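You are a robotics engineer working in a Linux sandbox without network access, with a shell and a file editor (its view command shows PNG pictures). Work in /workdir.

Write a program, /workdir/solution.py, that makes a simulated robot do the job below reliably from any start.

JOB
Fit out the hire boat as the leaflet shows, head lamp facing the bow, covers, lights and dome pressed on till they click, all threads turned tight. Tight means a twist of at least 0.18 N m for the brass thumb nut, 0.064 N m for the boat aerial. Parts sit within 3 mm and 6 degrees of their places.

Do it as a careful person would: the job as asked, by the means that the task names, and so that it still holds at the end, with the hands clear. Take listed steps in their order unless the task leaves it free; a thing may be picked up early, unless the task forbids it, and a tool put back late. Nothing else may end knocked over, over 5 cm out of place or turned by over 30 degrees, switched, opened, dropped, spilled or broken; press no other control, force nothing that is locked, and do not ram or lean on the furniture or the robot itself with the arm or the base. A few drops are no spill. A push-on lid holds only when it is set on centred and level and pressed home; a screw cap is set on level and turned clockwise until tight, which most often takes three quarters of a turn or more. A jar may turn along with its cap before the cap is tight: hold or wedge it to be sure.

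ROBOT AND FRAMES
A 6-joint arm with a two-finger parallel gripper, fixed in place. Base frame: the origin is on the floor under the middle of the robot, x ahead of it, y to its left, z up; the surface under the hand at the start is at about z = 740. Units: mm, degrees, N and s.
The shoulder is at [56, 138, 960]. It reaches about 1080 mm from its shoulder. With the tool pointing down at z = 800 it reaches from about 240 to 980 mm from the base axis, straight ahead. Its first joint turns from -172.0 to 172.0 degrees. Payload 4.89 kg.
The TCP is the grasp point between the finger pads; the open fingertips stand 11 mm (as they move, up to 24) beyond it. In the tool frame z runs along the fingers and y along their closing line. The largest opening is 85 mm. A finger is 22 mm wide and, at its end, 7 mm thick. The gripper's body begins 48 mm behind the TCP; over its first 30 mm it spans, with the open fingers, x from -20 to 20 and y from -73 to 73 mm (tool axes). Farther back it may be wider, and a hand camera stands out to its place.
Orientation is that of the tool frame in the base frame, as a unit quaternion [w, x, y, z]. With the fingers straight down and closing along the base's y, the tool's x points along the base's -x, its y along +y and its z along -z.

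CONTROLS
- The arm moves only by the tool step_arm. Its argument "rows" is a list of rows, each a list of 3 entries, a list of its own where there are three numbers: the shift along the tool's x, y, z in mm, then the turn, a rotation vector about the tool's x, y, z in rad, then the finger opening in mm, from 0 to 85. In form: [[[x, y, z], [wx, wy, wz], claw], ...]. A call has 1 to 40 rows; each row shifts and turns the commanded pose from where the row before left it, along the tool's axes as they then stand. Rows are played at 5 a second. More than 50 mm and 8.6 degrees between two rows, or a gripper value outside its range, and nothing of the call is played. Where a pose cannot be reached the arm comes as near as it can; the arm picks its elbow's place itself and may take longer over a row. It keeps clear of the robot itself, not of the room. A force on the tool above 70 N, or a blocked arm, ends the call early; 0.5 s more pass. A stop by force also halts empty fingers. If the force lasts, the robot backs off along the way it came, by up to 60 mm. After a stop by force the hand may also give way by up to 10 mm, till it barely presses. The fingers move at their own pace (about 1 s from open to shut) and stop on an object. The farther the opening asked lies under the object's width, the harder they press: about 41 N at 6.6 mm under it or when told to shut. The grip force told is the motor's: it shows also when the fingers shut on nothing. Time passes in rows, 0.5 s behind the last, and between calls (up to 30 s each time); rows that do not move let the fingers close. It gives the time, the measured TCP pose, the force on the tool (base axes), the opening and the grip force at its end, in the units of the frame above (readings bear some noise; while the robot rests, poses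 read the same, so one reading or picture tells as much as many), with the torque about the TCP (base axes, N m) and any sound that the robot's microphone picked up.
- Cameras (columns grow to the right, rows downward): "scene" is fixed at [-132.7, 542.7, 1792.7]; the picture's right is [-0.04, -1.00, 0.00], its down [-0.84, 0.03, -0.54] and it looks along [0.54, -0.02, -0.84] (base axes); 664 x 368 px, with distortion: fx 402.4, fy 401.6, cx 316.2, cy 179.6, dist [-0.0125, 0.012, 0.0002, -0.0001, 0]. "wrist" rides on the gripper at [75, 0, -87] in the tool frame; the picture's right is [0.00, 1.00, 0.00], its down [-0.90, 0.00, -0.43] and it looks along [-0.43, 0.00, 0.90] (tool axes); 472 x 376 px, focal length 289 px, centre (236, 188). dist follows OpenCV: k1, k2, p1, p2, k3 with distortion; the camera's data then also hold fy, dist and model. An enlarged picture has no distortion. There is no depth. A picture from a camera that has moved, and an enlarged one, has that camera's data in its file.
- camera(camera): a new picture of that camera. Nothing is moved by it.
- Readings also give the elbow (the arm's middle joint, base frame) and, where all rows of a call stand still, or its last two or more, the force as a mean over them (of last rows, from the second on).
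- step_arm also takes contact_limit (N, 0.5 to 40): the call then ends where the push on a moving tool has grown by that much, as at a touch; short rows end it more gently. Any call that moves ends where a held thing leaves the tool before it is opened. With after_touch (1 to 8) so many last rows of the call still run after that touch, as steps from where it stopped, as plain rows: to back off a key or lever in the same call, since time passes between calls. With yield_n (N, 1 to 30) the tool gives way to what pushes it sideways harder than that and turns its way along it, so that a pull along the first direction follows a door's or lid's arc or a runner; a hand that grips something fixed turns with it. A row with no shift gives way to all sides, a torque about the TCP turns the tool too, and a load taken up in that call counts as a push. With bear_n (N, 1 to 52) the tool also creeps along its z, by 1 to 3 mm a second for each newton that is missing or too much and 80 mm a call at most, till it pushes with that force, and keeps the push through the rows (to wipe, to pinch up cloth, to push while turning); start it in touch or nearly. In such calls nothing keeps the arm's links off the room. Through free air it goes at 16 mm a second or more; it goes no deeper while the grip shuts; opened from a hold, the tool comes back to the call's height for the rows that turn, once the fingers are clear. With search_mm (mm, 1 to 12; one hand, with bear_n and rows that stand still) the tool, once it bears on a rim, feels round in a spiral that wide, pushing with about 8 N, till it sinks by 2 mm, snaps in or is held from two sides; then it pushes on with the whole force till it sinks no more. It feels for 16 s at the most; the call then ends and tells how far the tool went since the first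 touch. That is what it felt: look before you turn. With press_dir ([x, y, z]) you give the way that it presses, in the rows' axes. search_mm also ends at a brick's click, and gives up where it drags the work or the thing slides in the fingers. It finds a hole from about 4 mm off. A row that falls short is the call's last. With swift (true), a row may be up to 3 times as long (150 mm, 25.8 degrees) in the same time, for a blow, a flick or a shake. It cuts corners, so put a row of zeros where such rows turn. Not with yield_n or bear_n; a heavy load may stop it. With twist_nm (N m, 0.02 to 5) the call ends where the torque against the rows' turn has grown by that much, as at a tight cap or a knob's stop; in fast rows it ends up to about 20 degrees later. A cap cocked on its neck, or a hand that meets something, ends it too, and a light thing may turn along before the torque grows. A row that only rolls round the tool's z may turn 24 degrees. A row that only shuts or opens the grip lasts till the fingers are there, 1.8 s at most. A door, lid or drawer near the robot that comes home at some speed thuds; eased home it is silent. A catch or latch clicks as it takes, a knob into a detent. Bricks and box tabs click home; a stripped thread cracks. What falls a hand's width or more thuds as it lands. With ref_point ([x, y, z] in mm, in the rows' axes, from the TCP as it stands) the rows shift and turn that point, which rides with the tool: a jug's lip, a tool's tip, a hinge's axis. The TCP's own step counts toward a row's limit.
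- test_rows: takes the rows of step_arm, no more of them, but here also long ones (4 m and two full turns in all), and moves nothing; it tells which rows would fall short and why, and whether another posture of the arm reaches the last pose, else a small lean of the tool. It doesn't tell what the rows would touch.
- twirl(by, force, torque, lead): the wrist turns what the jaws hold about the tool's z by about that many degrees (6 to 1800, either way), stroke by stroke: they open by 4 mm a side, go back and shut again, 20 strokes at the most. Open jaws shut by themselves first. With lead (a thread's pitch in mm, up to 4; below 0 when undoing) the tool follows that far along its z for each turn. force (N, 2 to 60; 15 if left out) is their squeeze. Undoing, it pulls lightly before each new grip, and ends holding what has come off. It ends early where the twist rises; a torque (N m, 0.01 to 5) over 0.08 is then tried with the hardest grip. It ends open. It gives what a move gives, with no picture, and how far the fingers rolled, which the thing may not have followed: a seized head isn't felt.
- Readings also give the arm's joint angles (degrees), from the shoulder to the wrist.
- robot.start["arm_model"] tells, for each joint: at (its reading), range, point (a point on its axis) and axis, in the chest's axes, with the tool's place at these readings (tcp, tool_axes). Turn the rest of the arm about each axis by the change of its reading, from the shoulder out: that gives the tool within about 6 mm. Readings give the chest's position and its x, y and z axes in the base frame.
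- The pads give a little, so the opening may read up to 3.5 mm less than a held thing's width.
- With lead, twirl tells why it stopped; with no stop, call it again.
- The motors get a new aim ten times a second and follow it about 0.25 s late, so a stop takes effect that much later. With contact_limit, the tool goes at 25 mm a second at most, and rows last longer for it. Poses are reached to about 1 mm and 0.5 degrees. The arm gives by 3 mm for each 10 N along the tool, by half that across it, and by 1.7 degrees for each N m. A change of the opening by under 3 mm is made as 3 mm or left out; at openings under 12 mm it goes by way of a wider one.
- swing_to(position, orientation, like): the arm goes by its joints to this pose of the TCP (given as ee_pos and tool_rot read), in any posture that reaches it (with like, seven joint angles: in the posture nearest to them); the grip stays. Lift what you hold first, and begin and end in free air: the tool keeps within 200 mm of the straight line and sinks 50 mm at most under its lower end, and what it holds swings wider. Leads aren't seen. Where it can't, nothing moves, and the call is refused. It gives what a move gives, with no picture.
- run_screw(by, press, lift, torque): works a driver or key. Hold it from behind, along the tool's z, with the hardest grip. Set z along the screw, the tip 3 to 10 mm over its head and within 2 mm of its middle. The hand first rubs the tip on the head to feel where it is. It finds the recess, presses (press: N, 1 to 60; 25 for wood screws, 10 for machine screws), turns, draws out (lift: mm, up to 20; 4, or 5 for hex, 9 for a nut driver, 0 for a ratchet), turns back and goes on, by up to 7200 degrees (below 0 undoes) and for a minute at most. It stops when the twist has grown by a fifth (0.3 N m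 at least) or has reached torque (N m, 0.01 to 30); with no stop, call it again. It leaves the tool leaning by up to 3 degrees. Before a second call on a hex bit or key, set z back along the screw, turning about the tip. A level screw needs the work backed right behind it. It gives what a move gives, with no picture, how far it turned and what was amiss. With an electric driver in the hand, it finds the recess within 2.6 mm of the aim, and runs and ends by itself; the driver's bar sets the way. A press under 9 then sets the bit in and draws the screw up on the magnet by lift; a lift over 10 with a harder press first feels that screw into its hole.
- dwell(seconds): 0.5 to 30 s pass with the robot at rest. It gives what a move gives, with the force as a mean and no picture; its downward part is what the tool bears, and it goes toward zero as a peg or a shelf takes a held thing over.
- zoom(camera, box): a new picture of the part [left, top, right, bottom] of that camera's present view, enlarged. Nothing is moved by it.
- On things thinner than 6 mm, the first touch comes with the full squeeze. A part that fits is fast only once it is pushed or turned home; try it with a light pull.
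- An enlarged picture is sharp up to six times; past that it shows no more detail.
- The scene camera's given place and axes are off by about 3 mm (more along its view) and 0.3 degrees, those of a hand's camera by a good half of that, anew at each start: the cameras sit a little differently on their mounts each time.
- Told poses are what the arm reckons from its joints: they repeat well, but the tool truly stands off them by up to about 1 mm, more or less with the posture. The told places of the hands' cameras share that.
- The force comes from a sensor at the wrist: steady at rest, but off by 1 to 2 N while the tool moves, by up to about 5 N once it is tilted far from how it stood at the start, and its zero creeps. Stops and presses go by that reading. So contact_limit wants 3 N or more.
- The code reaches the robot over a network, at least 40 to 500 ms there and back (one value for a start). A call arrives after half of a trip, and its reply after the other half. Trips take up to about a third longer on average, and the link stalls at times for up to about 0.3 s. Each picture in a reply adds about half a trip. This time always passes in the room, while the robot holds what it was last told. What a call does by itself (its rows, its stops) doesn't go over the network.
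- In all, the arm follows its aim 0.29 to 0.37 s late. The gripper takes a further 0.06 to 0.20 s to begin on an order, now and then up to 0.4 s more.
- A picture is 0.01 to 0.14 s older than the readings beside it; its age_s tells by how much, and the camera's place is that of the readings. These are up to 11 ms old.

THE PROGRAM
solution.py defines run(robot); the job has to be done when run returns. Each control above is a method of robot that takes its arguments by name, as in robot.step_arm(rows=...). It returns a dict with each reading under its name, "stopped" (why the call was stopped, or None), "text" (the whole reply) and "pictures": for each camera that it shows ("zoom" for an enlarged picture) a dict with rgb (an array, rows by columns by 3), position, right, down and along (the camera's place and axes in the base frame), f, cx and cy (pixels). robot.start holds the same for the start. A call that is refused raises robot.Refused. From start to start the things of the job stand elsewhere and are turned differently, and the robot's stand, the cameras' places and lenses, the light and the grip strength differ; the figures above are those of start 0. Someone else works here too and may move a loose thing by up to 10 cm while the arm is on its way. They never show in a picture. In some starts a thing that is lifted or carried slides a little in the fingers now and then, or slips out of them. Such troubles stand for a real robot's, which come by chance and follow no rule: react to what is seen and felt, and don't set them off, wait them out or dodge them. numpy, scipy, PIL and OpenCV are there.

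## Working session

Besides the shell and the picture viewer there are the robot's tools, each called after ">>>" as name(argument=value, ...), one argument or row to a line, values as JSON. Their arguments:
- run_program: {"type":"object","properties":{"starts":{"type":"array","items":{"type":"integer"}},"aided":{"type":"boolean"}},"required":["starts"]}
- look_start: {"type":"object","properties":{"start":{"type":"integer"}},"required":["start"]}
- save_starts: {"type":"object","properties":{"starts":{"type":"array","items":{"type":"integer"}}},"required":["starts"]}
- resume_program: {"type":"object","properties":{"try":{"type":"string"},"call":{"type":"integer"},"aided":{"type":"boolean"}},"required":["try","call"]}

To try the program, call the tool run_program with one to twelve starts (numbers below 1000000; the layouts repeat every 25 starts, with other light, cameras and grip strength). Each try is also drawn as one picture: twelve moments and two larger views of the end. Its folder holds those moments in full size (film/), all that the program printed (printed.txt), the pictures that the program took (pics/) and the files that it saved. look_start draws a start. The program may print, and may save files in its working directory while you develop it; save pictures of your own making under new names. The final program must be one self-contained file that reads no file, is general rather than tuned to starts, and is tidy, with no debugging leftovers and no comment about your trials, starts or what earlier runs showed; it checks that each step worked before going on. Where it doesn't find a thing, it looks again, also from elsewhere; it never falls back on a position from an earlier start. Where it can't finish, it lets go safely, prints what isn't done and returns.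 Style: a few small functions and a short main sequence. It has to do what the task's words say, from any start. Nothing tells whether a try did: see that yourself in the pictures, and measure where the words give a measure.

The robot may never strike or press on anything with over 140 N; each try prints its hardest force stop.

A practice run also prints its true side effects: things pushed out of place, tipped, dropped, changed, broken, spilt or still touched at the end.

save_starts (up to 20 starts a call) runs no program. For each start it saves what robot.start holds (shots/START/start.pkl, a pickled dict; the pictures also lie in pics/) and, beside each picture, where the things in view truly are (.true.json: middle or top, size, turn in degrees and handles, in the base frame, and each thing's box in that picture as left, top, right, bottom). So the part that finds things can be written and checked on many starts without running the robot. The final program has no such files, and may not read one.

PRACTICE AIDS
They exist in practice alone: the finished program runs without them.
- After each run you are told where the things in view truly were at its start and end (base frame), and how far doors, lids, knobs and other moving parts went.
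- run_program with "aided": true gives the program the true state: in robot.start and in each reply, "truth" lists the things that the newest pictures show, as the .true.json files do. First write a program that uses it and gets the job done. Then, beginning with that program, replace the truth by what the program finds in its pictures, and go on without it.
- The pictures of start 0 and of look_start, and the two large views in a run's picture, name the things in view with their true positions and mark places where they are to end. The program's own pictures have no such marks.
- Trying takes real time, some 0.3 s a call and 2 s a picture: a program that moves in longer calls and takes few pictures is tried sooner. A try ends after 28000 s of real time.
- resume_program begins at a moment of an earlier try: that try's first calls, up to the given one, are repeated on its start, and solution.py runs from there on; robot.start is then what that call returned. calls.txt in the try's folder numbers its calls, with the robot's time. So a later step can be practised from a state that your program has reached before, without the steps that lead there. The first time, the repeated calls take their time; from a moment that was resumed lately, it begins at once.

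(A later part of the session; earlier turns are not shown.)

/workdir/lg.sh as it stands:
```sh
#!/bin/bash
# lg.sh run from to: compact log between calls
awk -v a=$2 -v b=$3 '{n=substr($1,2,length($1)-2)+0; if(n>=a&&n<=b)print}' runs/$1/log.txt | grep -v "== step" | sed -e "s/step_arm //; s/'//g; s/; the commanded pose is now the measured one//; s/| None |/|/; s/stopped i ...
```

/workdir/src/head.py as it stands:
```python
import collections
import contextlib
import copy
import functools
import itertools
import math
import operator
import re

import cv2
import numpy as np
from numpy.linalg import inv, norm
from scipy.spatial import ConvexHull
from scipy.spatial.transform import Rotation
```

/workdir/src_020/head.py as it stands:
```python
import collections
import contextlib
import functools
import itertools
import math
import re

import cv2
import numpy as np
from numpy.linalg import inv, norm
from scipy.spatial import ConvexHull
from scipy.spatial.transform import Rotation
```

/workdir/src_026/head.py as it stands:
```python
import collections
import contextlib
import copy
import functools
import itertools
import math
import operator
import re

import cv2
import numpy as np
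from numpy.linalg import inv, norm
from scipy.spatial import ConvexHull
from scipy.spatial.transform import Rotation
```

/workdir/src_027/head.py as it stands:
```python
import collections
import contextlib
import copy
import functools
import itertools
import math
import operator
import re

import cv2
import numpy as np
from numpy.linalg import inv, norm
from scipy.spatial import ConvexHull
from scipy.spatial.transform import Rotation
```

>>> run_program(
  starts=[125,126,127,128,129,130,131,132,133,134,135,136],
  aided=true,
)

```text
start 125: the program ran to its end; ended at 2280 s after 1038 calls; force stops 0; side effects: none; picture: runs/027_start125/film.png
truly, at the start (base frame, mm): hire boat hull middle [562.0, 421.0, 827.0], turned -45.0 degrees; boat power pack middle [947.0, 165.0, 763.0], turned -36.0 degrees; boat power pack middle [760.0, 71.0, 763.0], turned 134.0 degrees; radio receiver middle [764.0, 451.0, 760.0], turned -1.0 degrees; speed controller middle [635.0, 578.0, 760.0], turned 18.0 degrees; drive motor middle [111.0, 576.0, 764.0], turned -166.0 degrees; drive motor middle [176.0, 705.0, 764.0], turned -124.0 degrees; bait hopper middle [224.0, 852.0, 767.0], turned -40.0 degrees; bait hopper middle [512.0, 781.0, 767.0], turned 165.0 degrees; boat cowl middle [338.0, 388.0, 761.0], turned 133.0 degrees; boat handle middle [559.0, 154.0, 761.0], turned 144.0 degrees; motor cover middle [393.0, 710.0, 760.0], turned 7.0 degrees; motor cover middle [254.0, 601.0, 760.0], turned -36.0 degrees; brass thumb nut middle [809.0, 139.0, 748.0], turned 103.0 degrees; brass thumb nut middle [714.0, 156.0, 748.0], turned 20.0 degrees; red side light middle [949.0, 252.0, 751.0], turned -23.0 degrees
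truly, at the end (base frame, mm): hire boat hull middle [564.0, 417.0, 827.0], turned -44.0 degrees; bait hopper middle [591.0, 487.0, 827.0], turned 136.0 degrees; bait hopper middle [494.0, 388.0, 827.0], turned -44.0 degrees; boat cowl middle [545.0, 435.0, 846.0], turned -45.0 degrees; boat handle middle [542.0, 438.0, 879.0], turned 135.0 degrees; motor cover middle [484.0, 590.0, 845.0], turned 82.0 degrees; motor cover middle [389.0, 493.0, 845.0], turned -141.0 degrees; brass thumb nut middle [481.0, 497.0, 908.0], turned 170.0 degrees; brass thumb nut middle [603.0, 378.0, 908.0], turned -101.0 degrees; red side light middle [678.0, 405.0, 839.0], turned 170.0 degrees; green side light middle [578.0, 302.0, 839.0], turned 66.0 degrees; head lamp middle [691.0, 292.0, 840.0], turned -44.0 degrees; boat aerial middle [415.0, 562.0, 903.0], turned -148.0 degrees; positioning dome middle [452.0, 527.0, 869.0], turned -154.0 degrees
speed controller: the fingers did not close on it
hopper: it slipped out of the fingers
hopper: the fingers did not close on it
head lamp: it lies otherwise than planned for

start 126: the program ran to its end; ended at 2104 s after 896 calls; force stops 0; side effects: none; picture: runs/027_start126/film.png
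truly, at the start (base frame, mm): hire boat hull middle [591.0, 383.0, 827.0], turned -43.0 degrees; boat power pack middle [773.0, 84.0, 763.0], turned 77.0 degrees; boat power pack middle [869.0, -64.0, 763.0], turned 166.0 degrees; radio receiver middle [1059.0, 233.0, 760.0], turned 101.0 degrees; speed controller middle [841.0, 168.0, 760.0], turned 150.0 degrees; drive motor middle [545.0, 638.0, 764.0], turned 161.0 degrees; drive motor middle [164.0, 690.0, 764.0], turned 28.0 degrees; bait hopper middle [374.0, 596.0, 767.0], turned -135.0 degrees; bait hopper middle [416.0, 812.0, 767.0], turned 148.0 degrees; boat cowl middle [373.0, 368.0, 761.0], turned -43.0 degrees; boat handle middle [551.0, 156.0, 761.0], turned -17.0 degrees; motor cover middle [111.0, 612.0, 760.0], turned -10.0 degrees; motor cover middle [216.0, 595.0, 760.0], turned 125.0 degrees; brass thumb nut middle [925.0, 240.0, 748.0], turned 123.0 degrees; brass thumb nut middle [877.0, 127.0, 748.0], turned 134.0 degrees; red side light middle [767.0, 463.0, 751.0], turned -57.0 degrees
truly, at the end (base frame, mm): hire boat hull middle [591.0, 381.0, 827.0], turned -44.0 degrees; bait hopper middle [522.0, 351.0, 827.0], turned -44.0 degrees; bait hopper middle [618.0, 451.0, 827.0], turned -44.0 degrees; boat cowl middle [572.0, 397.0, 846.0], turned -44.0 degrees; boat handle middle [569.0, 401.0, 879.0], turned -44.0 degrees; motor cover middle [415.0, 455.0, 845.0], turned -143.0 degrees; motor cover middle [509.0, 553.0, 845.0], turned -159.0 degrees; brass thumb nut middle [631.0, 343.0, 908.0], turned 5.0 degrees; brass thumb nut middle [508.0, 460.0, 908.0], turned 86.0 degrees; red side light middle [706.0, 370.0, 840.0], turned -31.0 degrees; green side light middle [606.0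, 266.0, 840.0], turned 101.0 degrees; head lamp middle [719.0, 258.0, 840.0], turned -44.0 degrees; boat aerial middle [441.0, 524.0, 903.0], turned 178.0 degrees; positioning dome middle [478.0, 488.0, 869.0], turned 14.0 degrees

start 127: the program ran to its end; ended at 1901 s after 879 calls; force stops 0; side effects: none; picture: runs/027_start127/film.png
truly, at the start (base frame, mm): hire boat hull middle [544.0, 479.0, 827.0], turned -46.0 degrees; boat power pack middle [794.0, 326.0, 763.0], turned 179.0 degrees; boat power pack middle [928.0, 82.0, 763.0], turned -79.0 degrees; radio receiver middle [679.0, 166.0, 760.0], turned 40.0 degrees; speed controller middle [848.0, 198.0, 760.0], turned 146.0 degrees; drive motor middle [662.0, 578.0, 764.0], turned -25.0 degrees; drive motor middle [136.0, 689.0, 764.0], turned 143.0 degrees; bait hopper middle [473.0, 806.0, 767.0], turned 52.0 degrees; bait hopper middle [344.0, 719.0, 767.0], turned 55.0 degrees; boat cowl middle [338.0, 409.0, 761.0], turned -59.0 degrees; boat handle middle [560.0, 182.0, 761.0], turned -55.0 degrees; motor cover middle [107.0, 757.0, 760.0], turned -28.0 degrees; motor cover middle [219.0, 805.0, 760.0], turned -71.0 degrees; brass thumb nut middle [870.0, 253.0, 748.0], turned -127.0 degrees; brass thumb nut middle [667.0, 43.0, 748.0], turned -52.0 degrees; red side light middle [758.0, 61.0, 751.0], turned -12.0 degrees
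truly, at the end (base frame, mm): hire boat hull middle [547.0, 477.0, 827.0], turned -42.0 degrees; bait hopper middle [571.0, 548.0, 827.0], turned 137.0 degrees; bait hopper middle [478.0, 446.0, 827.0], turned -42.0 degrees; boat cowl middle [529.0, 494.0, 846.0], turned -42.0 degrees; boat handle middle [524.0, 497.0, 879.0], turned 137.0 degrees; motor cover middle [369.0, 547.0, 845.0], turned -146.0 degrees; motor cover middle [461.0, 647.0, 845.0], turned 7.0 degrees; brass thumb nut middle [588.0, 440.0, 908.0], turned 114.0 degrees; brass thumb nut middle [462.0, 555.0, 908.0], turned -91.0 degrees; red side light middle [662.0, 470.0, 839.0], turned -5.0 degrees; green side light middle [565.0, 363.0, 840.0], turned 123.0 degrees; head lamp middle [679.0, 357.0, 840.0], turned -42.0 degrees; boat aerial middle [393.0, 617.0, 903.0], turned -138.0 degrees; positioning dome middle [433.0, 581.0, 869.0], turned -13.0 degrees
power pack: something isn't where it was seen
red light: the fingers did not close on it

start 128: the program ran to its end; ended at 1991 s after 973 calls; force stops 0; side effects: none; picture: runs/027_start128/film.png
truly, at the start (base frame, mm): hire boat hull middle [631.0, 431.0, 827.0], turned -46.0 degrees; boat power pack middle [845.0, 205.0, 763.0], turned 61.0 degrees; boat power pack middle [1119.0, 145.0, 763.0], turned -92.0 degrees; radio receiver middle [936.0, 240.0, 760.0], turned 152.0 degrees; speed controller middle [720.0, 99.0, 760.0], turned 52.0 degrees; drive motor middle [438.0, 416.0, 764.0], turned -106.0 degrees; drive motor middle [291.0, 707.0, 764.0], turned -99.0 degrees; bait hopper middle [413.0, 653.0, 767.0], turned -23.0 degrees; bait hopper middle [575.0, 844.0, 767.0], turned -3.0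 degrees; boat cowl middle [399.0, 357.0, 761.0], turned -46.0 degrees; boat handle middle [611.0, 200.0, 761.0], turned 161.0 degrees; motor cover middle [500.0, 703.0, 760.0], turned 82.0 degrees; motor cover middle [310.0, 602.0, 760.0], turned 12.0 degrees; brass thumb nut middle [830.0, 36.0, 748.0], turned -108.0 degrees; brass thumb nut middle [888.0, 276.0, 748.0], turned -62.0 degrees; red side light middle [519.0, 336.0, 751.0], turned -12.0 degrees
truly, at the end (base frame, mm): hire boat hull middle [632.0, 430.0, 827.0], turned -46.0 degrees; bait hopper middle [660.0, 500.0, 827.0], turned 134.0 degrees; bait hopper middle [561.0, 403.0, 827.0], turned -45.0 degrees; boat cowl middle [616.0, 448.0, 846.0], turned -46.0 degrees; boat handle middle [612.0, 450.0, 879.0], turned -46.0 degrees; motor cover middle [556.0, 605.0, 845.0], turned -114.0 degrees; motor cover middle [459.0, 510.0, 845.0], turned -125.0 degrees; brass thumb nut middle [670.0, 391.0, 908.0], turned 154.0 degrees; brass thumb nut middle [552.0, 512.0, 908.0], turned -2.0 degrees; red side light middle [746.0, 416.0, 840.0], turned 78.0 degrees; green side light middle [643.0, 315.0, 840.0], turned 180.0 degrees; head lamp middle [756.0, 302.0, 840.0], turned -46.0 degrees; boat aerial middle [487.0, 579.0, 903.0], turned -24.0 degrees; positioning dome middle [525.0, 541.0, 869.0], turned 25.0 degrees
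power pack: the fingers did not close on it
power pack: it slipped out of the fingers

start 129: the program ran to its end; ended at 1792 s after 832 calls; force stops 0; side effects: none; picture: runs/027_start129/film.png
truly, at the start (base frame, mm): hire boat hull middle [627.0, 268.0, 827.0], turned -47.0 degrees; boat power pack middle [975.0, -108.0, 763.0], turned 140.0 degrees; boat power pack middle [880.0, 106.0, 763.0], turned 52.0 degrees; radio receiver middle [809.0, -128.0, 760.0], turned -88.0 degrees; speed controller middle [533.0, 118.0, 760.0], turned -52.0 degrees; drive motor middle [378.0, 453.0, 764.0], turned 7.0 degrees; drive motor middle [142.0, 540.0, 764.0], turned 2.0 degrees; bait hopper middle [474.0, 554.0, 767.0], turned 26.0 degrees; bait hopper middle [351.0, 661.0, 767.0], turned 141.0 degrees; boat cowl middle [399.0, 248.0, 761.0], turned 141.0 degrees; boat handle middle [645.0, 14.0, 761.0], turned -43.0 degrees; motor cover middle [190.0, 467.0, 760.0], turned 0.0 degrees; motor cover middle [308.0, 484.0, 760.0], turned 176.0 degrees; brass thumb nut middle [822.0, -17.0, 748.0], turned 97.0 degrees; brass thumb nut middle [939.0, 15.0, 748.0], turned 42.0 degrees; red side light middle [809.0, 46.0, 751.0], turned 44.0 degrees
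truly, at the end (base frame, mm): hire boat hull middle [624.0, 265.0, 827.0], turned -48.0 degrees; bait hopper middle [655.0, 335.0, 827.0], turned -48.0 degrees; bait hopper middle [553.0, 242.0, 827.0], turned 132.0 degrees; boat cowl middle [606.0, 283.0, 846.0], turned -48.0 degrees; boat handle middle [604.0, 287.0, 879.0], turned -48.0 degrees; motor cover middle [454.0, 352.0, 845.0], turned -18.0 degrees; motor cover middle [555.0, 443.0, 845.0], turned -156.0 degrees; brass thumb nut middle [661.0, 225.0, 908.0], turned -28.0 degrees; brass thumb nut middle [546.0, 351.0, 908.0], turned 68.0 degrees; red side light middle [737.0, 247.0, 840.0], turned -128.0 degrees; green side light middle [631.0, 150.0, 839.0], turned 77.0 degrees; head lamp middle [743.0, 133.0, 840.0], turned -48.0 degrees; boat aerial middle [484.0, 420.0, 903.0], turned -34.0 degrees; positioning dome middle [518.0, 379.0, 869.0], turned -106.0 degrees
power pack: it lies otherwise than planned for

start 130: the program ran to its end; ended at 2509 s after 1147 calls; force stops 0; side effects: none; picture: runs/027_start130/film.png
truly, at the start (base frame, mm): hire boat hull middle [669.0, 324.0, 827.0], turned -45.0 degrees; boat power pack middle [1057.0, -17.0, 763.0], turned -162.0 degrees; boat power pack middle [868.0, -21.0, 763.0], turned -176.0 degrees; radio receiver middle [836.0, 129.0, 760.0], turned -139.0 degrees; speed controller middle [830.0, -128.0, 760.0], turned -162.0 degrees; drive motor middle [439.0, 728.0, 764.0], turned 180.0 degrees; drive motor middle [506.0, 541.0, 764.0], turned 153.0 degrees; bait hopper middle [223.0, 534.0, 767.0], turned 26.0 degrees; bait hopper middle [600.0, 674.0, 767.0], turned 33.0 degrees; boat cowl middle [477.0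, 299.0, 761.0], turned -46.0 degrees; boat handle middle [638.0, 85.0, 761.0], turned -31.0 degrees; motor cover middle [419.0, 493.0, 760.0], turned -128.0 degrees; motor cover middle [338.0, 578.0, 760.0], turned -52.0 degrees; brass thumb nut middle [929.0, 291.0, 748.0], turned 107.0 degrees; brass thumb nut middle [907.0, 53.0, 748.0], turned -23.0 degrees; red side light middle [924.0, -183.0, 751.0], turned -76.0 degrees
truly, at the end (base frame, mm): hire boat hull middle [668.0, 327.0, 827.0], turned -45.0 degrees; bait hopper middle [696.0, 396.0, 827.0], turned -45.0 degrees; bait hopper middle [598.0, 300.0, 827.0], turned 135.0 degrees; boat cowl middle [650.0, 345.0, 846.0], turned -45.0 degrees; boat handle middle [646.0, 348.0, 879.0], turned -45.0 degrees; motor cover middle [494.0, 405.0, 845.0], turned -112.0 degrees; motor cover middle [590.0, 501.0, 845.0], turned -7.0 degrees; brass thumb nut middle [587.0, 408.0, 908.0], turned -10.0 degrees; brass thumb nut middle [707.0, 288.0, 908.0], turned 73.0 degrees; red side light middle [783.0, 314.0, 840.0], turned 125.0 degrees; green side light middle [681.0, 212.0, 840.0], turned 26.0 degrees; head lamp middle [794.0, 201.0, 840.0], turned -45.0 degrees; boat aerial middle [521.0, 474.0, 903.0], turned -42.0 degrees; positioning dome middle [558.0, 437.0, 869.0], turned 101.0 degrees
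handle: it slipped out of the fingers
handle: the fingers did not close on it
handle: it slipped out of the fingers
handle: the fingers did not close on it
handle: the fingers did not close on it
thumb nut: it slipped out of the fingers
head lamp: it lies otherwise than planned for
red light: something isn't where it was seen
red light: it slipped out of the fingers

start 131: the program ran to its end; ended at 2652 s after 1146 calls; force stops 0; side effects: none; picture: runs/027_start131/film.png
truly, at the start (base frame, mm): hire boat hull middle [371.0, -443.0, 827.0], turned -137.0 degrees; boat power pack middle [275.0, -762.0, 763.0], turned -48.0 degrees; boat power pack middle [57.0, -909.0, 763.0], turned -21.0 degrees; radio receiver middle [121.0, -623.0, 760.0], turned 76.0 degrees; speed controller middle [363.0, -727.0, 760.0], turned 26.0 degrees; drive motor middle [540.0, -554.0, 764.0], turned -117.0 degrees; drive motor middle [705.0, -30.0, 764.0], turned 45.0 degrees; bait hopper middle [696.0, -157.0, 767.0], turned -126.0 degrees; bait hopper middle [847.0, -353.0, 767.0], turned 95.0 degrees; boat cowl middle [334.0, -235.0, 761.0], turned -131.0 degrees; boat handle middle [138.0, -415.0, 761.0], turned -122.0 degrees; motor cover middle [679.0, -475.0, 760.0], turned -97.0 degrees; motor cover middle [557.0, -49.0, 760.0], turned -118.0 degrees; brass thumb nut middle [66.0, -669.0, 748.0], turned -60.0 degrees; brass thumb nut middle [38.0, -616.0, 748.0], turned 110.0 degrees; red side light middle [169.0, -768.0, 751.0], turned -54.0 degrees
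truly, at the end (base frame, mm): hire boat hull middle [369.0, -444.0, 827.0], turned -137.0 degrees; bait hopper middle [344.0, -374.0, 827.0], turned -137.0 degrees; bait hopper middle [439.0, -474.0, 827.0], turned -137.0 degrees; boat cowl middle [388.0, -428.0, 846.0], turned -137.0 degrees; boat handle middle [391.0, -425.0, 879.0], turned 43.0 degrees; motor cover middle [546.0, -372.0, 845.0], turned 22.0 degrees; motor cover middle [453.0, -273.0, 845.0], turned 98.0 degrees; brass thumb nut middle [453.0, -366.0, 908.0], turned 33.0 degrees; brass thumb nut middle [329.0, -482.0, 908.0], turned -13.0 degrees; red side light middle [353.0, -558.0, 840.0], turned 85.0 degrees; green side light middle [255.0, -453.0, 839.0], turned -132.0 degrees; head lamp middle [240.0, -566.0, 840.0], turned -137.0 degrees; boat aerial middle [521.0, -302.0, 903.0], turned -155.0 degrees; positioning dome middle [482.0, -339.0, 869.0], turned -3.0 degrees
speed controller: it slipped out of the fingers
cowl: it slipped out of the fingers
thumb nut: it slipped out of the fingers
thumb nut: it slipped out of the fingers
thumb nut: it slipped out of the fingers
hopper: it slipped out of the fingers

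start 132: the program ran to its end; ended at 2375 s after 1014 calls; force stops 0; side effects: none; picture: runs/027_start132/film.png
truly, at the start (base frame, mm): hire boat hull middle [540.0, 488.0, 827.0], turned 134.0 degrees; boat power pack middle [888.0, 138.0, 763.0], turned -141.0 degrees; boat power pack middle [652.0, 74.0, 763.0], turned -156.0 degrees; radio receiver middle [701.0, 223.0, 760.0], turned -176.0 degrees; speed controller middle [837.0, 349.0, 760.0], turned -37.0 degrees; drive motor middle [535.0, 865.0, 764.0], turned 116.0 degrees; drive motor middle [221.0, 875.0, 764.0], turned -161.0 degrees; bait hopper middle [320.0, 686.0, 767.0], turned 53.0 degrees; bait hopper middle [278.0, 778.0, 767.0], turned 50.0 degrees; boat cowl middle [291.0, 426.0, 761.0], turned -53.0 degrees; boat handle middle [548.0, 235.0, 761.0], turned -40.0 degrees; motor cover middle [146.0, 796.0, 760.0], turned -175.0 degrees; motor cover middle [128.0, 606.0, 760.0], turned -111.0 degrees; brass thumb nut middle [439.0, 264.0, 748.0], turned -141.0 degrees; red side light middle [779.0, -43.0, 751.0], turned -42.0 degrees; green side light middle [755.0, 128.0, 751.0], turned 126.0 degrees
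truly, at the end (base frame, mm): hire boat hull middle [540.0, 488.0, 827.0], turned 134.0 degrees; bait hopper middle [511.0, 419.0, 827.0], turned 134.0 degrees; bait hopper middle [610.0, 514.0, 827.0], turned 134.0 degrees; boat cowl middle [557.0, 471.0, 846.0], turned 134.0 degrees; boat handle middle [560.0, 467.0, 879.0], turned 134.0 degrees; motor cover middle [712.0, 407.0, 845.0], turned 33.0 degrees; motor cover middle [614.0, 313.0, 845.0], turned -52.0 degrees; brass thumb nut middle [502.0, 528.0, 908.0], turned 148.0 degrees; brass thumb nut middle [619.0, 405.0, 908.0], turned -96.0 degrees; red side light middle [425.0, 503.0, 840.0], turned 178.0 degrees; green side light middle [529.0, 603.0, 840.0], turned 14.0 degrees; head lamp middle [416.0, 617.0, 840.0], turned 134.0 degrees; boat aerial middle [684.0, 338.0, 903.0], turned 14.0 degrees; positioning dome middle [647.0, 378.0, 869.0], turned 73.0 degrees; leaflet middle [896.0, 519.0, 873.0], turned -42.0 degrees
speed controller: the fingers did not close on it
drive motor: it slipped out of the fingers
drive motor: something isn't where it was seen
red light: something isn't where it was seen

start 133: the program ran to its end; ended at 2164 s after 978 calls; force stops 0; side effects: none; picture: runs/027_start133/film.png
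truly, at the start (base frame, mm): hire boat hull middle [693.0, 424.0, 827.0], turned -43.0 degrees; boat power pack middle [804.0, -23.0, 763.0], turned 65.0 degrees; boat power pack middle [955.0, 267.0, 763.0], turned 126.0 degrees; radio receiver middle [1046.0, 162.0, 760.0], turned -108.0 degrees; speed controller middle [863.0, 165.0, 760.0], turned -177.0 degrees; drive motor middle [295.0, 635.0, 764.0], turned -119.0 degrees; drive motor middle [261.0, 780.0, 764.0], turned 168.0 degrees; bait hopper middle [549.0, 744.0, 767.0], turned -19.0 degrees; bait hopper middle [406.0, 709.0, 767.0], turned 155.0 degrees; boat cowl middle [549.0, 339.0, 761.0], turned -45.0 degrees; boat handle middle [644.0, 133.0, 761.0], turned -40.0 degrees; motor cover middle [247.0, 577.0, 760.0], turned 31.0 degrees; motor cover middle [457.0, 583.0, 760.0], turned -143.0 degrees; brass thumb nut middle [893.0, 16.0, 748.0], turned 160.0 degrees; brass thumb nut middle [915.0, 107.0, 748.0], turned 40.0 degrees; red side light middle [758.0, 148.0, 751.0], turned -159.0 degrees
truly, at the end (base frame, mm): hire boat hull middle [698.0, 425.0, 827.0], turned -41.0 degrees; bait hopper middle [631.0, 393.0, 827.0], turned -41.0 degrees; bait hopper middle [720.0, 497.0, 827.0], turned -41.0 degrees; boat cowl middle [678.0, 442.0, 846.0], turned -41.0 degrees; boat handle middle [676.0, 445.0, 879.0], turned -41.0 degrees; motor cover middle [608.0, 593.0, 845.0], turned 79.0 degrees; motor cover middle [519.0, 490.0, 845.0], turned -125.0 degrees; brass thumb nut middle [739.0, 389.0, 908.0], turned -36.0 degrees; brass thumb nut middle [611.0, 500.0, 908.0], turned 75.0 degrees; red side light middle [813.0, 421.0, 840.0], turned 121.0 degrees; green side light middle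 [719.0, 312.0, 840.0], turned -87.0 degrees; head lamp middle [832.0, 309.0, 840.0], turned -41.0 degrees; boat aerial middle [540.0, 561.0, 903.0], turned -10.0 degrees; positioning dome middle [580.0, 526.0, 869.0], turned 66.0 degrees
thumb nut: it slipped out of the fingers
hopper: it slipped out of the fingers
hopper: it slipped out of the fingers
green light: it slipped out of the fingers

start 134: the program ran to its end; ended at 1756 s after 866 calls; force stops 0; side effects: none; picture: runs/027_start134/film.png
truly, at the start (base frame, mm): hire boat hull middle [586.0, 451.0, 827.0], turned -46.0 degrees; boat power pack middle [789.0, 255.0, 763.0], turned 56.0 degrees; boat power pack middle [1028.0, 275.0, 763.0], turned -59.0 degrees; radio receiver middle [691.0, 76.0, 760.0], turned -92.0 degrees; speed controller middle [850.0, 340.0, 760.0], turned 176.0 degrees; drive motor middle [623.0, 708.0, 764.0], turned 90.0 degrees; drive motor middle [374.0, 813.0, 764.0], turned 145.0 degrees; bait hopper middle [415.0, 717.0, 767.0], turned 69.0 degrees; bait hopper middle [273.0, 845.0, 767.0], turned -92.0 degrees; boat cowl middle [380.0, 424.0, 761.0], turned 137.0 degrees; boat handle middle [594.0, 207.0, 761.0], turned -43.0 degrees; motor cover middle [143.0, 696.0, 760.0], turned -16.0 degrees; motor cover middle [277.0, 625.0, 760.0], turned 35.0 degrees; brass thumb nut middle [805.0, 104.0, 748.0], turned 124.0 degrees; brass thumb nut middle [946.0, 48.0, 748.0], turned -146.0 degrees; red side light middle [688.0, 185.0, 751.0], turned -119.0 degrees
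truly, at the end (base frame, mm): hire boat hull middle [581.0, 454.0, 827.0], turned -46.0 degrees; bait hopper middle [611.0, 524.0, 827.0], turned -46.0 degrees; bait hopper middle [512.0, 427.0, 827.0], turned -46.0 degrees; boat cowl middle [565.0, 472.0, 846.0], turned -46.0 degrees; boat handle middle [561.0, 476.0, 879.0], turned -46.0 degrees; motor cover middle [507.0, 629.0, 845.0], turned 43.0 degrees; motor cover middle [409.0, 535.0, 845.0], turned -77.0 degrees; brass thumb nut middle [502.0, 537.0, 908.0], turned 75.0 degrees; brass thumb nut middle [620.0, 414.0, 908.0], turned 106.0 degrees; red side light middle [696.0, 439.0, 840.0], turned 28.0 degrees; green side light middle [592.0, 339.0, 839.0], turned 104.0 degrees; head lamp middle [705.0, 326.0, 840.0], turned -46.0 degrees; boat aerial middle [437.0, 604.0, 903.0], turned 169.0 degrees; positioning dome middle [475.0, 566.0, 869.0], turned 122.0 degrees
head lamp: it lies otherwise than planned for

start 135: the program ran to its end; ended at 1868 s after 955 calls; force stops 0; side effects: none; picture: runs/027_start135/film.png
truly, at the start (base frame, mm): hire boat hull middle [658.0, 410.0, 827.0], turned -41.0 degrees; boat power pack middle [880.0, -58.0, 763.0], turned -35.0 degrees; boat power pack middle [965.0, -33.0, 763.0], turned -147.0 degrees; radio receiver middle [945.0, 133.0, 760.0], turned 178.0 degrees; speed controller middle [828.0, 26.0, 760.0], turned 151.0 degrees; drive motor middle [460.0, 798.0, 764.0], turned 8.0 degrees; drive motor middle [608.0, 742.0, 764.0], turned 77.0 degrees; bait hopper middle [506.0, 687.0, 767.0], turned 25.0 degrees; bait hopper middle [346.0, 778.0, 767.0], turned -47.0 degrees; boat cowl middle [315.0, 434.0, 761.0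], turned 137.0 degrees; boat handle middle [560.0, 273.0, 761.0], turned 126.0 degrees; motor cover middle [297.0, 620.0, 760.0], turned -15.0 degrees; motor cover middle [190.0, 696.0, 760.0], turned -29.0 degrees; brass thumb nut middle [938.0, 51.0, 748.0], turned -104.0 degrees; brass thumb nut middle [747.0, 119.0, 748.0], turned 167.0 degrees; red side light middle [901.0, 261.0, 751.0], turned -41.0 degrees
truly, at the end (base frame, mm): hire boat hull middle [660.0, 408.0, 827.0], turned -41.0 degrees; bait hopper middle [682.0, 479.0, 827.0], turned -41.0 degrees; bait hopper middle [592.0, 376.0, 827.0], turned 139.0 degrees; boat cowl middle [641.0, 425.0, 846.0], turned -41.0 degrees; boat handle middle [637.0, 427.0, 879.0], turned 140.0 degrees; motor cover middle [481.0, 473.0, 845.0], turned -26.0 degrees; motor cover middle [569.0, 576.0, 845.0], turned 4.0 degrees; brass thumb nut middle [573.0, 483.0, 908.0], turned -77.0 degrees; brass thumb nut middle [701.0, 372.0, 908.0], turned 52.0 degrees; red side light middle [775.0, 404.0, 840.0], turned 64.0 degrees; green side light middle [681.0, 295.0, 840.0], turned -150.0 degrees; head lamp middle [795.0, 292.0, 840.0], turned -41.0 degrees; boat aerial middle [502.0, 544.0, 903.0], turned -48.0 degrees; positioning dome middle [542.0, 510.0, 869.0], turned -107.0 degrees
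power pack: it lies otherwise than planned for
cowl: it doesn't go in

start 136: the program ran to its end; ended at 1750 s after 894 calls; force stops 0; side effects: none; picture: runs/027_start136/film.png
truly, at the start (base frame, mm): hire boat hull middle [564.0, 430.0, 827.0], turned -45.0 degrees; boat power pack middle [1093.0, 263.0, 763.0], turned -27.0 degrees; boat power pack middle [813.0, 100.0, 763.0], turned -163.0 degrees; radio receiver middle [710.0, 167.0, 760.0], turned 41.0 degrees; speed controller middle [658.0, 20.0, 760.0], turned -74.0 degrees; drive motor middle [339.0, 855.0, 764.0], turned -124.0 degrees; bait hopper middle [408.0, 736.0, 767.0], turned 142.0 degrees; bait hopper middle [314.0, 669.0, 767.0], turned -50.0 degrees; boat cowl middle [379.0, 388.0, 761.0], turned -44.0 degrees; boat handle middle [609.0, 170.0, 761.0], turned -41.0 degrees; motor cover middle [156.0, 687.0, 760.0], turned -124.0 degrees; motor cover middle [109.0, 630.0, 760.0], turned -60.0 degrees; brass thumb nut middle [884.0, 186.0, 748.0], turned -68.0 degrees; brass thumb nut middle [795.0, -93.0, 748.0], turned -91.0 degrees; red side light middle [734.0, 31.0, 751.0], turned -44.0 degrees; green side light middle [788.0, 239.0, 751.0], turned 108.0 degrees
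truly, at the end (base frame, mm): hire boat hull middle [564.0, 429.0, 827.0], turned -44.0 degrees; bait hopper middle [494.0, 401.0, 827.0], turned -44.0 degrees; bait hopper middle [591.0, 499.0, 827.0], turned 135.0 degrees; boat cowl middle [545.0, 447.0, 846.0], turned -44.0 degrees; boat handle middle [542.0, 450.0, 879.0], turned -44.0 degrees; motor cover middle [484.0, 602.0, 845.0], turned -63.0 degrees; motor cover middle [389.0, 505.0, 845.0], turned -179.0 degrees; brass thumb nut middle [482.0, 510.0, 908.0], turned -7.0 degrees; brass thumb nut middle [603.0, 391.0, 908.0], turned -168.0 degrees; red side light middle [679.0, 418.0, 840.0], turned 0.0 degrees; green side light middle [578.0, 315.0, 840.0], turned 124.0 degrees; head lamp middle [691.0, 305.0, 840.0], turned -44.0 degrees; boat aerial middle [415.0, 575.0, 903.0], turned -165.0 degrees; positioning dome middle [452.0, 537.0, 869.0], turned -33.0 degrees
power pack: it lies otherwise than planned for
```

```bash
cd /workdir; cat tmp/z8.txt | cut -c1-400; C=$(grep "== step 8 " runs/027_start135/log.txt | sed 's/.*call //'); D=$(grep "== step 9 " runs/027_start135/log.txt | sed 's/.*call //'); ./lg.sh 027_start135 $C $D | cut -c1-140; echo; grep -h -e "hull \[" -e overview runs/027_start127/log.txt | awk '{print}' | grep -v "sup 0.[6-9][0-9]$" | head; grep -c "robot's body" runs/027_*/log.txt | tr '\n' ' ' | sed 's/runs.027_start//g; s/.log.txt//g'
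```

```text
301
Counter({('head lamp', np.False_): 83, ('power pack', True): 61, ('drive motor', True): 30, ('motor cover', True): 28, ('radio receiver', True): 27, ('green light', True): 27, ('red light', True): 24, ('handle', True): 13, ('head lamp', np.True_): 8})
runs/016_start25/dat/1472_lie.pkl head lamp False up old up new top n4
runs/016_start26/dat/0763_lie.pkl head lamp False up old up new top n4
runs/016_start27/dat/1531_lie.pkl head lamp False x-1 old x-1 new top n3
runs/016_start27/dat/1564_lie.pkl head lamp False x-1 old up new top n4
runs/016_start27/dat/1598_lie.pkl head lamp False x-1 old x-1 new top n4
runs/016_start27/dat/1632_lie.pkl head lamp False x-1 old up new top n4
runs/016_start27/dat/1666_lie.pkl head lamp False x-1 old x-1 new top n4
runs/016_start27/dat/1700_lie.pkl head lamp False x-1 old up new top n4
runs/016_start27/dat/1734_lie.pkl head lamp False x-1 old x-1 new top n4
runs/016_start27/dat/1768_lie.pkl head lamp False x-1 old up new top n4
runs/016_start27/dat/1802_lie.pkl head lamp False x-1 old up new top n4
runs/016_start27/dat/1836_lie.pkl head lamp False x-1 old up new top n4
runs/016_start27/dat/1869_lie.pkl head lamp True x+1 old x+1 new x+1 n4
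runs/016_start27/dat/1903_lie.pkl head lamp False x-1 old up new top n4
runs/016_start27/dat/1936_lie.pkl head lamp False x-1 old x-1 new top n4
runs/016_start27/dat/1970_lie.pkl head lamp False x-1 old up new top n4
runs/016_start27/dat/2004_lie.pkl head lamp False x-1 old x-1 new top n4
runs/016_start27/dat/2038_lie.pkl head lamp False x-1 old up new top n4
runs/016_start27/dat/2072_lie.pkl head lamp False x-1 old x-1 new top n4
runs/016_start27/dat/2106_lie.pkl head lamp False x-1 old up new top n4
runs/016_start27/dat/2139_lie.pkl head lamp False x-1 old x-1 new top n4
runs/016_start27/dat/2173_lie.pkl head lamp False x-1 old up new top n4
runs/016_start28/dat/0793_lie.pkl head lamp False x-1 old up new top n3
runs/016_start28/dat/0825_lie.pkl head lamp False x-1 old x-1 new top n4
runs/016_start28/dat/0857_lie.pkl head lamp False x-1 old up new top n4
runs/016_start28/dat/0889_lie.pkl head lamp False x-1 old x-1 new top n4
runs/016_start28/dat/0921_lie.pkl head lamp False x-1 old up new top n4
runs/016_start28/dat/0953_lie.pkl head lamp False x-1 old x-1 new top n4
runs/016_start28/dat/0985_lie.pkl head lamp False x-1 old up new top n4
runs/016_start28/dat/1017_lie.pkl head lamp False x-1 old x-1 new top n4
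runs/016_start28/dat/1049_lie.pkl head lamp False x-1 old up new top n4
runs/016_start28/dat/1081_lie.pkl head lamp False x-1 old x-1 new top n4
runs/016_start28/dat/1113_lie.pkl head lamp False x-1 old up new top n4
runs/016_start28/dat/1145_lie.pkl head lamp False x-1 old x-1 new top n4
runs/016_start28/dat/1177_lie.pkl head lamp False x-1 old up new top n4
runs/016_start28/dat/1209_lie.pkl head lamp False x-1 old x-1 new top n4
runs/016_start28/dat/1241_lie.pkl head lamp False x-1 old up new top n4
runs/016_start28/dat/1273_lie.pkl head lamp False x-1 old x-1 new top n4
runs/016_start28/dat/1305_lie.pkl head lamp False x-1 old up new top n4
runs/016_start28/dat/1337_lie.pkl head lamp False x-1 old x-1 new top n4
runs/016_start28/dat/1369_lie.pkl head lamp False x-1 old up new top n4
runs/016_start28/dat/1401_lie.pkl head lamp False x-1 old x-1 new top n4
runs/016_start29/dat/0679_lie.pkl head lamp True up old up new up n3
runs/016_start29/dat/0705_lie.pkl head lamp False up old up new top n3
runs/016_start30/dat/1021_lie.pkl head lamp True x-1 old up new up n3
runs/016_start30/dat/1349_lie.pkl head lamp True x+1 old x+1 new x+1 n4
runs/016_start30/dat/1381_lie.pkl head lamp True x+1 old x+1 new x+1 n4
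runs/016_start30/dat/1414_lie.pkl head lamp False x-1 old up new top n4
runs/016_start30/dat/1447_lie.pkl head lamp False x-1 old x-1 new top n4
runs/016_start30/dat/1481_lie.pkl head lamp False x-1 old up new top n4
runs/016_start30/dat/1515_lie.pkl head lamp False x-1 old x-1 new top n4
runs/016_start30/dat/1549_lie.pkl head lamp False x-1 old up new top n4
runs/016_start30/dat/1583_lie.pkl head lamp True x-1 old x-1 new x-1 n4
runs/016_start30/dat/1617_lie.pkl head lamp False x-1 old up new top n4
runs/016_start30/dat/1651_lie.pkl head lamp False x-1 old x-1 new top n4
runs/016_start30/dat/1685_lie.pkl head lamp False x-1 old up new top n4
runs/016_start30/dat/1719_lie.pkl head lamp False x-1 old x-1 new top n4
runs/016_start30/dat/1753_lie.pkl head lamp False x-1 old up new top n4
runs/016_start30/dat/1787_lie.pkl head lamp False x-1 old x-1 new top n4
runs/016_start30/dat/1820_lie.pkl head lamp False x-1 old up new top n4
runs/016_start30/dat/1852_lie.pkl head lamp False x-1 old x-1 new top n4
runs/016_start30/dat/1885_lie.pkl head lamp False x-1 old up new top n4
runs/016_start30/dat/1919_lie.pkl head lamp False x-1 old x-1 new top n4
runs/016_start30/dat/1953_lie.pkl head lamp False x-1 old up new top n4
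runs/016_start30/dat/1987_lie.pkl head lamp True x-1 old x-1 new x-1 n4
runs/016_start31/dat/1827_lie.pkl head lamp False up old up new top n3
runs/017_start55/dat/0599_lie.pkl head lamp False up old up new top n3
runs/017_start57/dat/0584_lie.pkl head lamp False up old up new top n4
runs/017_start57/dat/0622_lie.pkl head lamp False up old up new top n4
runs/017_start57/dat/0660_lie.pkl head lamp False up old up new top n4
runs/017_start57/dat/0698_lie.pkl head lamp False up old up new top n4
runs/017_start57/dat/0736_lie.pkl head lamp False up old up new top n4
runs/017_start57/dat/0774_lie.pkl head lamp False up old up new top n4
runs/017_start60/dat/0381_lie.pkl head lamp False up old up new top n4
runs/018_start76/dat/0668_lie.pkl head lamp False up old up new top n4
runs/018_start77/dat/0678_lie.pkl head lamp False up old up new top n3
runs/018_start77/dat/0709_lie.pkl head lamp False up old up new top n4
runs/018_start80/dat/0902_lie.pkl head lamp False up old up new top n3
runs/018_start81/dat/0579_lie.pkl head lamp False up old up new top n3
runs/018_start84/dat/0652_lie.pkl head lamp False up old up new top n3
runs/019_start105/dat/0671_lie.pkl head lamp False up old up new top n3
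runs/019_start106/dat/0656_lie.pkl head lamp False up old up new top n3
runs/019_start109/dat/0693_lie.pkl head lamp False up old up new top n3
runs/026_start123/dat/0724_lie.pkl head lamp False up old up new top n3
runs/026_start38/dat/0710_lie.pkl head lamp True x-1 old x-1 new x-1 n3
runs/026_start38/dat/0742_lie.pkl head lamp False up old up new top n4
runs/026_start38/dat/0824_lie.pkl head lamp False x-1 old x-1 new top n4
runs/026_start38/dat/0859_lie.pkl head lamp False up old up new top n4
runs/026_start41/dat/0721_lie.pkl head lamp False up old up new top n3
runs/026_start47/dat/0654_lie.pkl head lamp False up old up new top n3
runs/026_start70/dat/0793_lie.pkl head lamp False up old up new top n3
[307] cowl up at [317. 431. 741.] mount tilt 0 w 54 cost 0.0 skew 0 clock 459.6 real 792
[318] gauge* [ 0.6 -0.1 -0.2 0. 0. -0. ] sup 0.49 w 54.4
[321] gauge [-0.2 0.3 -0.5 -0. 1.5 -0. ] sup 0.56 w 54.4
[325] gauge [-1.1 -0.1 0.4 -0. -3.3 -0. ] sup 0.53 w 54.4
[329] gauge [ 2.2 -0.1 -0.2 -0. 0. -0. ] sup 0.52 w 54.4
[333] gauge [ 0.8 -0. 0.3 0. 0. -0. ] sup 0.54 w 54.4
[336] {cl: 5} dz=62.3 F [-0.4, -0.4, -1.0] w 54.0 | row 15: CONTACT | 
[337] {bear_n: 10} dz=59.1 F [-1.9, -2.3, 7.7] w 54.0 | 
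[338] {bear_n: 1} dz=60.9 F [-1.0, -0.4, -0.4] w 54.0 | 
[339] {cl: 5} dz=60.1 F [-1.4, -0.5, 0.3] w 54.0 | row 4: CONTACT | 
[340] {bear_n: 10, search_mm: 3.5} dz=40.3 F [-1.0, -0.1, 1.0] w 54.0 | row 5: SANK | went: [-1.6, -1.2, -18.8]
[341] {bear_n: 1} dz=40.4 F [-0.9, -0.2, -0.2] w 54.0 | 
[342] {cl: 5} dz=39.6 F [-0.5, -0.2, 0.2] w 54.0 | row 4: CONTACT | 
[343] {bear_n: 10, search_mm: 3.5} dz=38.1 F [0.0, 0.0, 8.0] w 54.0 | went: [-0.3, -1.4, -0.8]
[344] {bear_n: 1} dz=38.6 F [-0.8, -0.2, -1.0] w 54.0 | 
[345] {cl: 5} dz=38.1 F [-0.3, -0.2, 0.5] w 54.0 | row 4: CONTACT | 
[348] gauge [-1.4 0.1 -0.4 -0. -5.3 0. ] sup 0.56 w 54.0
[352] gauge [ 2.1 0.1 0.4 -0. 0. 0. ] sup 0.59 w 54.0
[356] gauge [ 1.1 -0. 0.2 -0. 0. -0. ] sup 0.63 w 54.0
[360] gauge [ 1.6 0. 0.3 -0. 0. 0. ] sup 0.60 w 54.0
[363] {cl: 5} dz=60.3 F [-0.9, -1.0, -0.5] w 54.0 | row 15: CONTACT | 
[364] {bear_n: 10} dz=58.7 F [-1.8, -0.1, 8.2] w 54.0 | 
[365] {bear_n: 1} dz=60.3 F [-0.5, -0.8, 1.2] w 54.0 | 
[366] {cl: 5} dz=59.9 F [-0.8, -0.4, 0.7] w 54.0 | row 4: CONTACT | 
[367] {bear_n: 10, search_mm: 3.5} dz=52.7 F [1.5, -0.6, 6.1] w 54.0 | went: [-0.9, -4.1, -6.3]
[368] {bear_n: 1} dz=54.0 F [-0.7, -0.7, 0.1] w 54.0 | 
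[369] {cl: 5} dz=53.2 F [-0.7, -1.0, 0.0] w 54.0 | row 4: CONTACT | 
[370] {bear_n: 10, search_mm: 3.5} dz=47.9 F [-0.7, -0.1, 0.4] w 54.0 | row 5: SANK | went: [0.0, -2.3, -5.2]
[371] {bear_n: 1} dz=48.0 F [-1.1, -0.2, 0.3] w 54.0 | 
[372] {cl: 5} dz=47.4 F [-1.2, -1.2, 0.4] w 54.0 | row 4: CONTACT | 
[376] gauge [-0.1 -0. -0.1 -0. -4.4 0. ] sup 0.38 w 54.0
[377] {cl: 7} dz=-80.5 F [-1.2, -0.6, -1.1] w 54.0 | 
[378] {cl: 3} dz=-85.3 F [-0.9, -0.8, 1.3] w 54.0 | row 8: CONTACT | 
[393] examine cowl up off 89 n4 like 0.72 true d1 tilt0 
[396] cowl up at [282. 642. 741.] mount tilt 0 w 54 cost 2.0 skew 0 clock 636.3 real 1043
[407] gauge* [ 0.4 -0.2 -0.5 -0. 0. -0. ] sup 0.95 w 54.0
[411] hull [ 0.8 -0.1 0. 0. -0.1 0. ] sup 0.89
[417] {cl: 5} dz=0.6 F [-0.1, -1.4, 1.2] w 54.0 | row 34: CONTACT | 

[518]   overview [-3.6  0.1  0.1] sup 0.81 3
[558]   overview [6.3 3.8 3.8] sup 0.76 3
[593]   overview [0.5 0.5 0.2] sup 0.62 3
[608]   hull [-0.6  0.7  0.9  0.   0.1 -0.2] sup 0.58
[612]   hull [-0.   0.2 -0.5 -0.1 -0.  -0.2] sup 0.56
[616]   hull [ 0.1 -0.1 -0.2  0.  -0.   0.1] sup 0.55
[706]   overview [ 1.1 -0.2 -0. ] sup 0.67 3
[787]   overview [ 0.  -0.3  0.1] sup 0.67 3
[838]   overview [1.4 0.4 0.1] sup 0.67 3
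125:0 126:0 127:0 128:0 129:0 130:0 131:0 132:0 133:0 134:0 135:0 136:0 
```

```bash
cd /workdir; ls; cat build.sh; wc -l src/*.py
```

```text
base0.py
build.sh
c1.py
c2.py
c3.py
c4.py
c5.py
c6.py
c7.py
dbg.py
dev.py
e1.py
e2.py
e3.py
e4.py
e5.py
e6.py
e7.py
ed.py
lg.sh
lib.py
m1.py
m2.py
m3.py
m4.py
m5.py
m6.py
meas.py
mfit.py
mfit2.py
mk.sh
mont.py
p1.py
p2.py
p3.py
p4.py
p5.py
pics
runs
shots
sm.sh
solution.py
sq.py
src
src_013
src_016
src_017
src_018
src_019
src_020
src_026
src_027
st.py
start0
t1.py
t2.py
t3.py
t4.py
t5.py
t6.py
t7.py
t8.py
t9.py
tmp
u1.py
u2.py
u3.py
u4.py
u5.py
u6.py
u7.py
u8.py
v1.py
w1.py
w2.py
w3.py
w4.py
w5.py
w6.py
w7.py
w8.py
x1.py
y1.py
y10.py
y11.py
y12.py
y13.py
y14.py
y15.py
y16.py
y17.py
y18.py
y19.py
y2.py
y20.py
y3.py
y4.py
y5.py
y6.py
y7.py
y8.py
y9.py
z1.py
z2.py
z3.py
z4.py
z5.py
z6.py
z7.py
z8.py
#!/bin/bash
# build.sh extra...: solution.py from the sources plus extra files
cd /workdir; python3 - "$@" <<'P'
import sys,glob
fs=sorted(glob.glob('src/[a-z]_*.py'))+sys.argv[1:]
open('solution.py','w').write(open('src/head.py').read()+'\n\n'.join(open(f).read() for f in fs))
P
python3 -c "import ast;ast.parse(open('/workdir/solution.py').read())"
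  174 src/a_geom.py
  168 src/b_models.py
   64 src/c_hand.py
  297 src/d_see.py
  151 src/e_arm.py
  215 src/f_world.py
  311 src/g_plan.py
  390 src/h_work.py
   16 src/head.py
 1786 total
```

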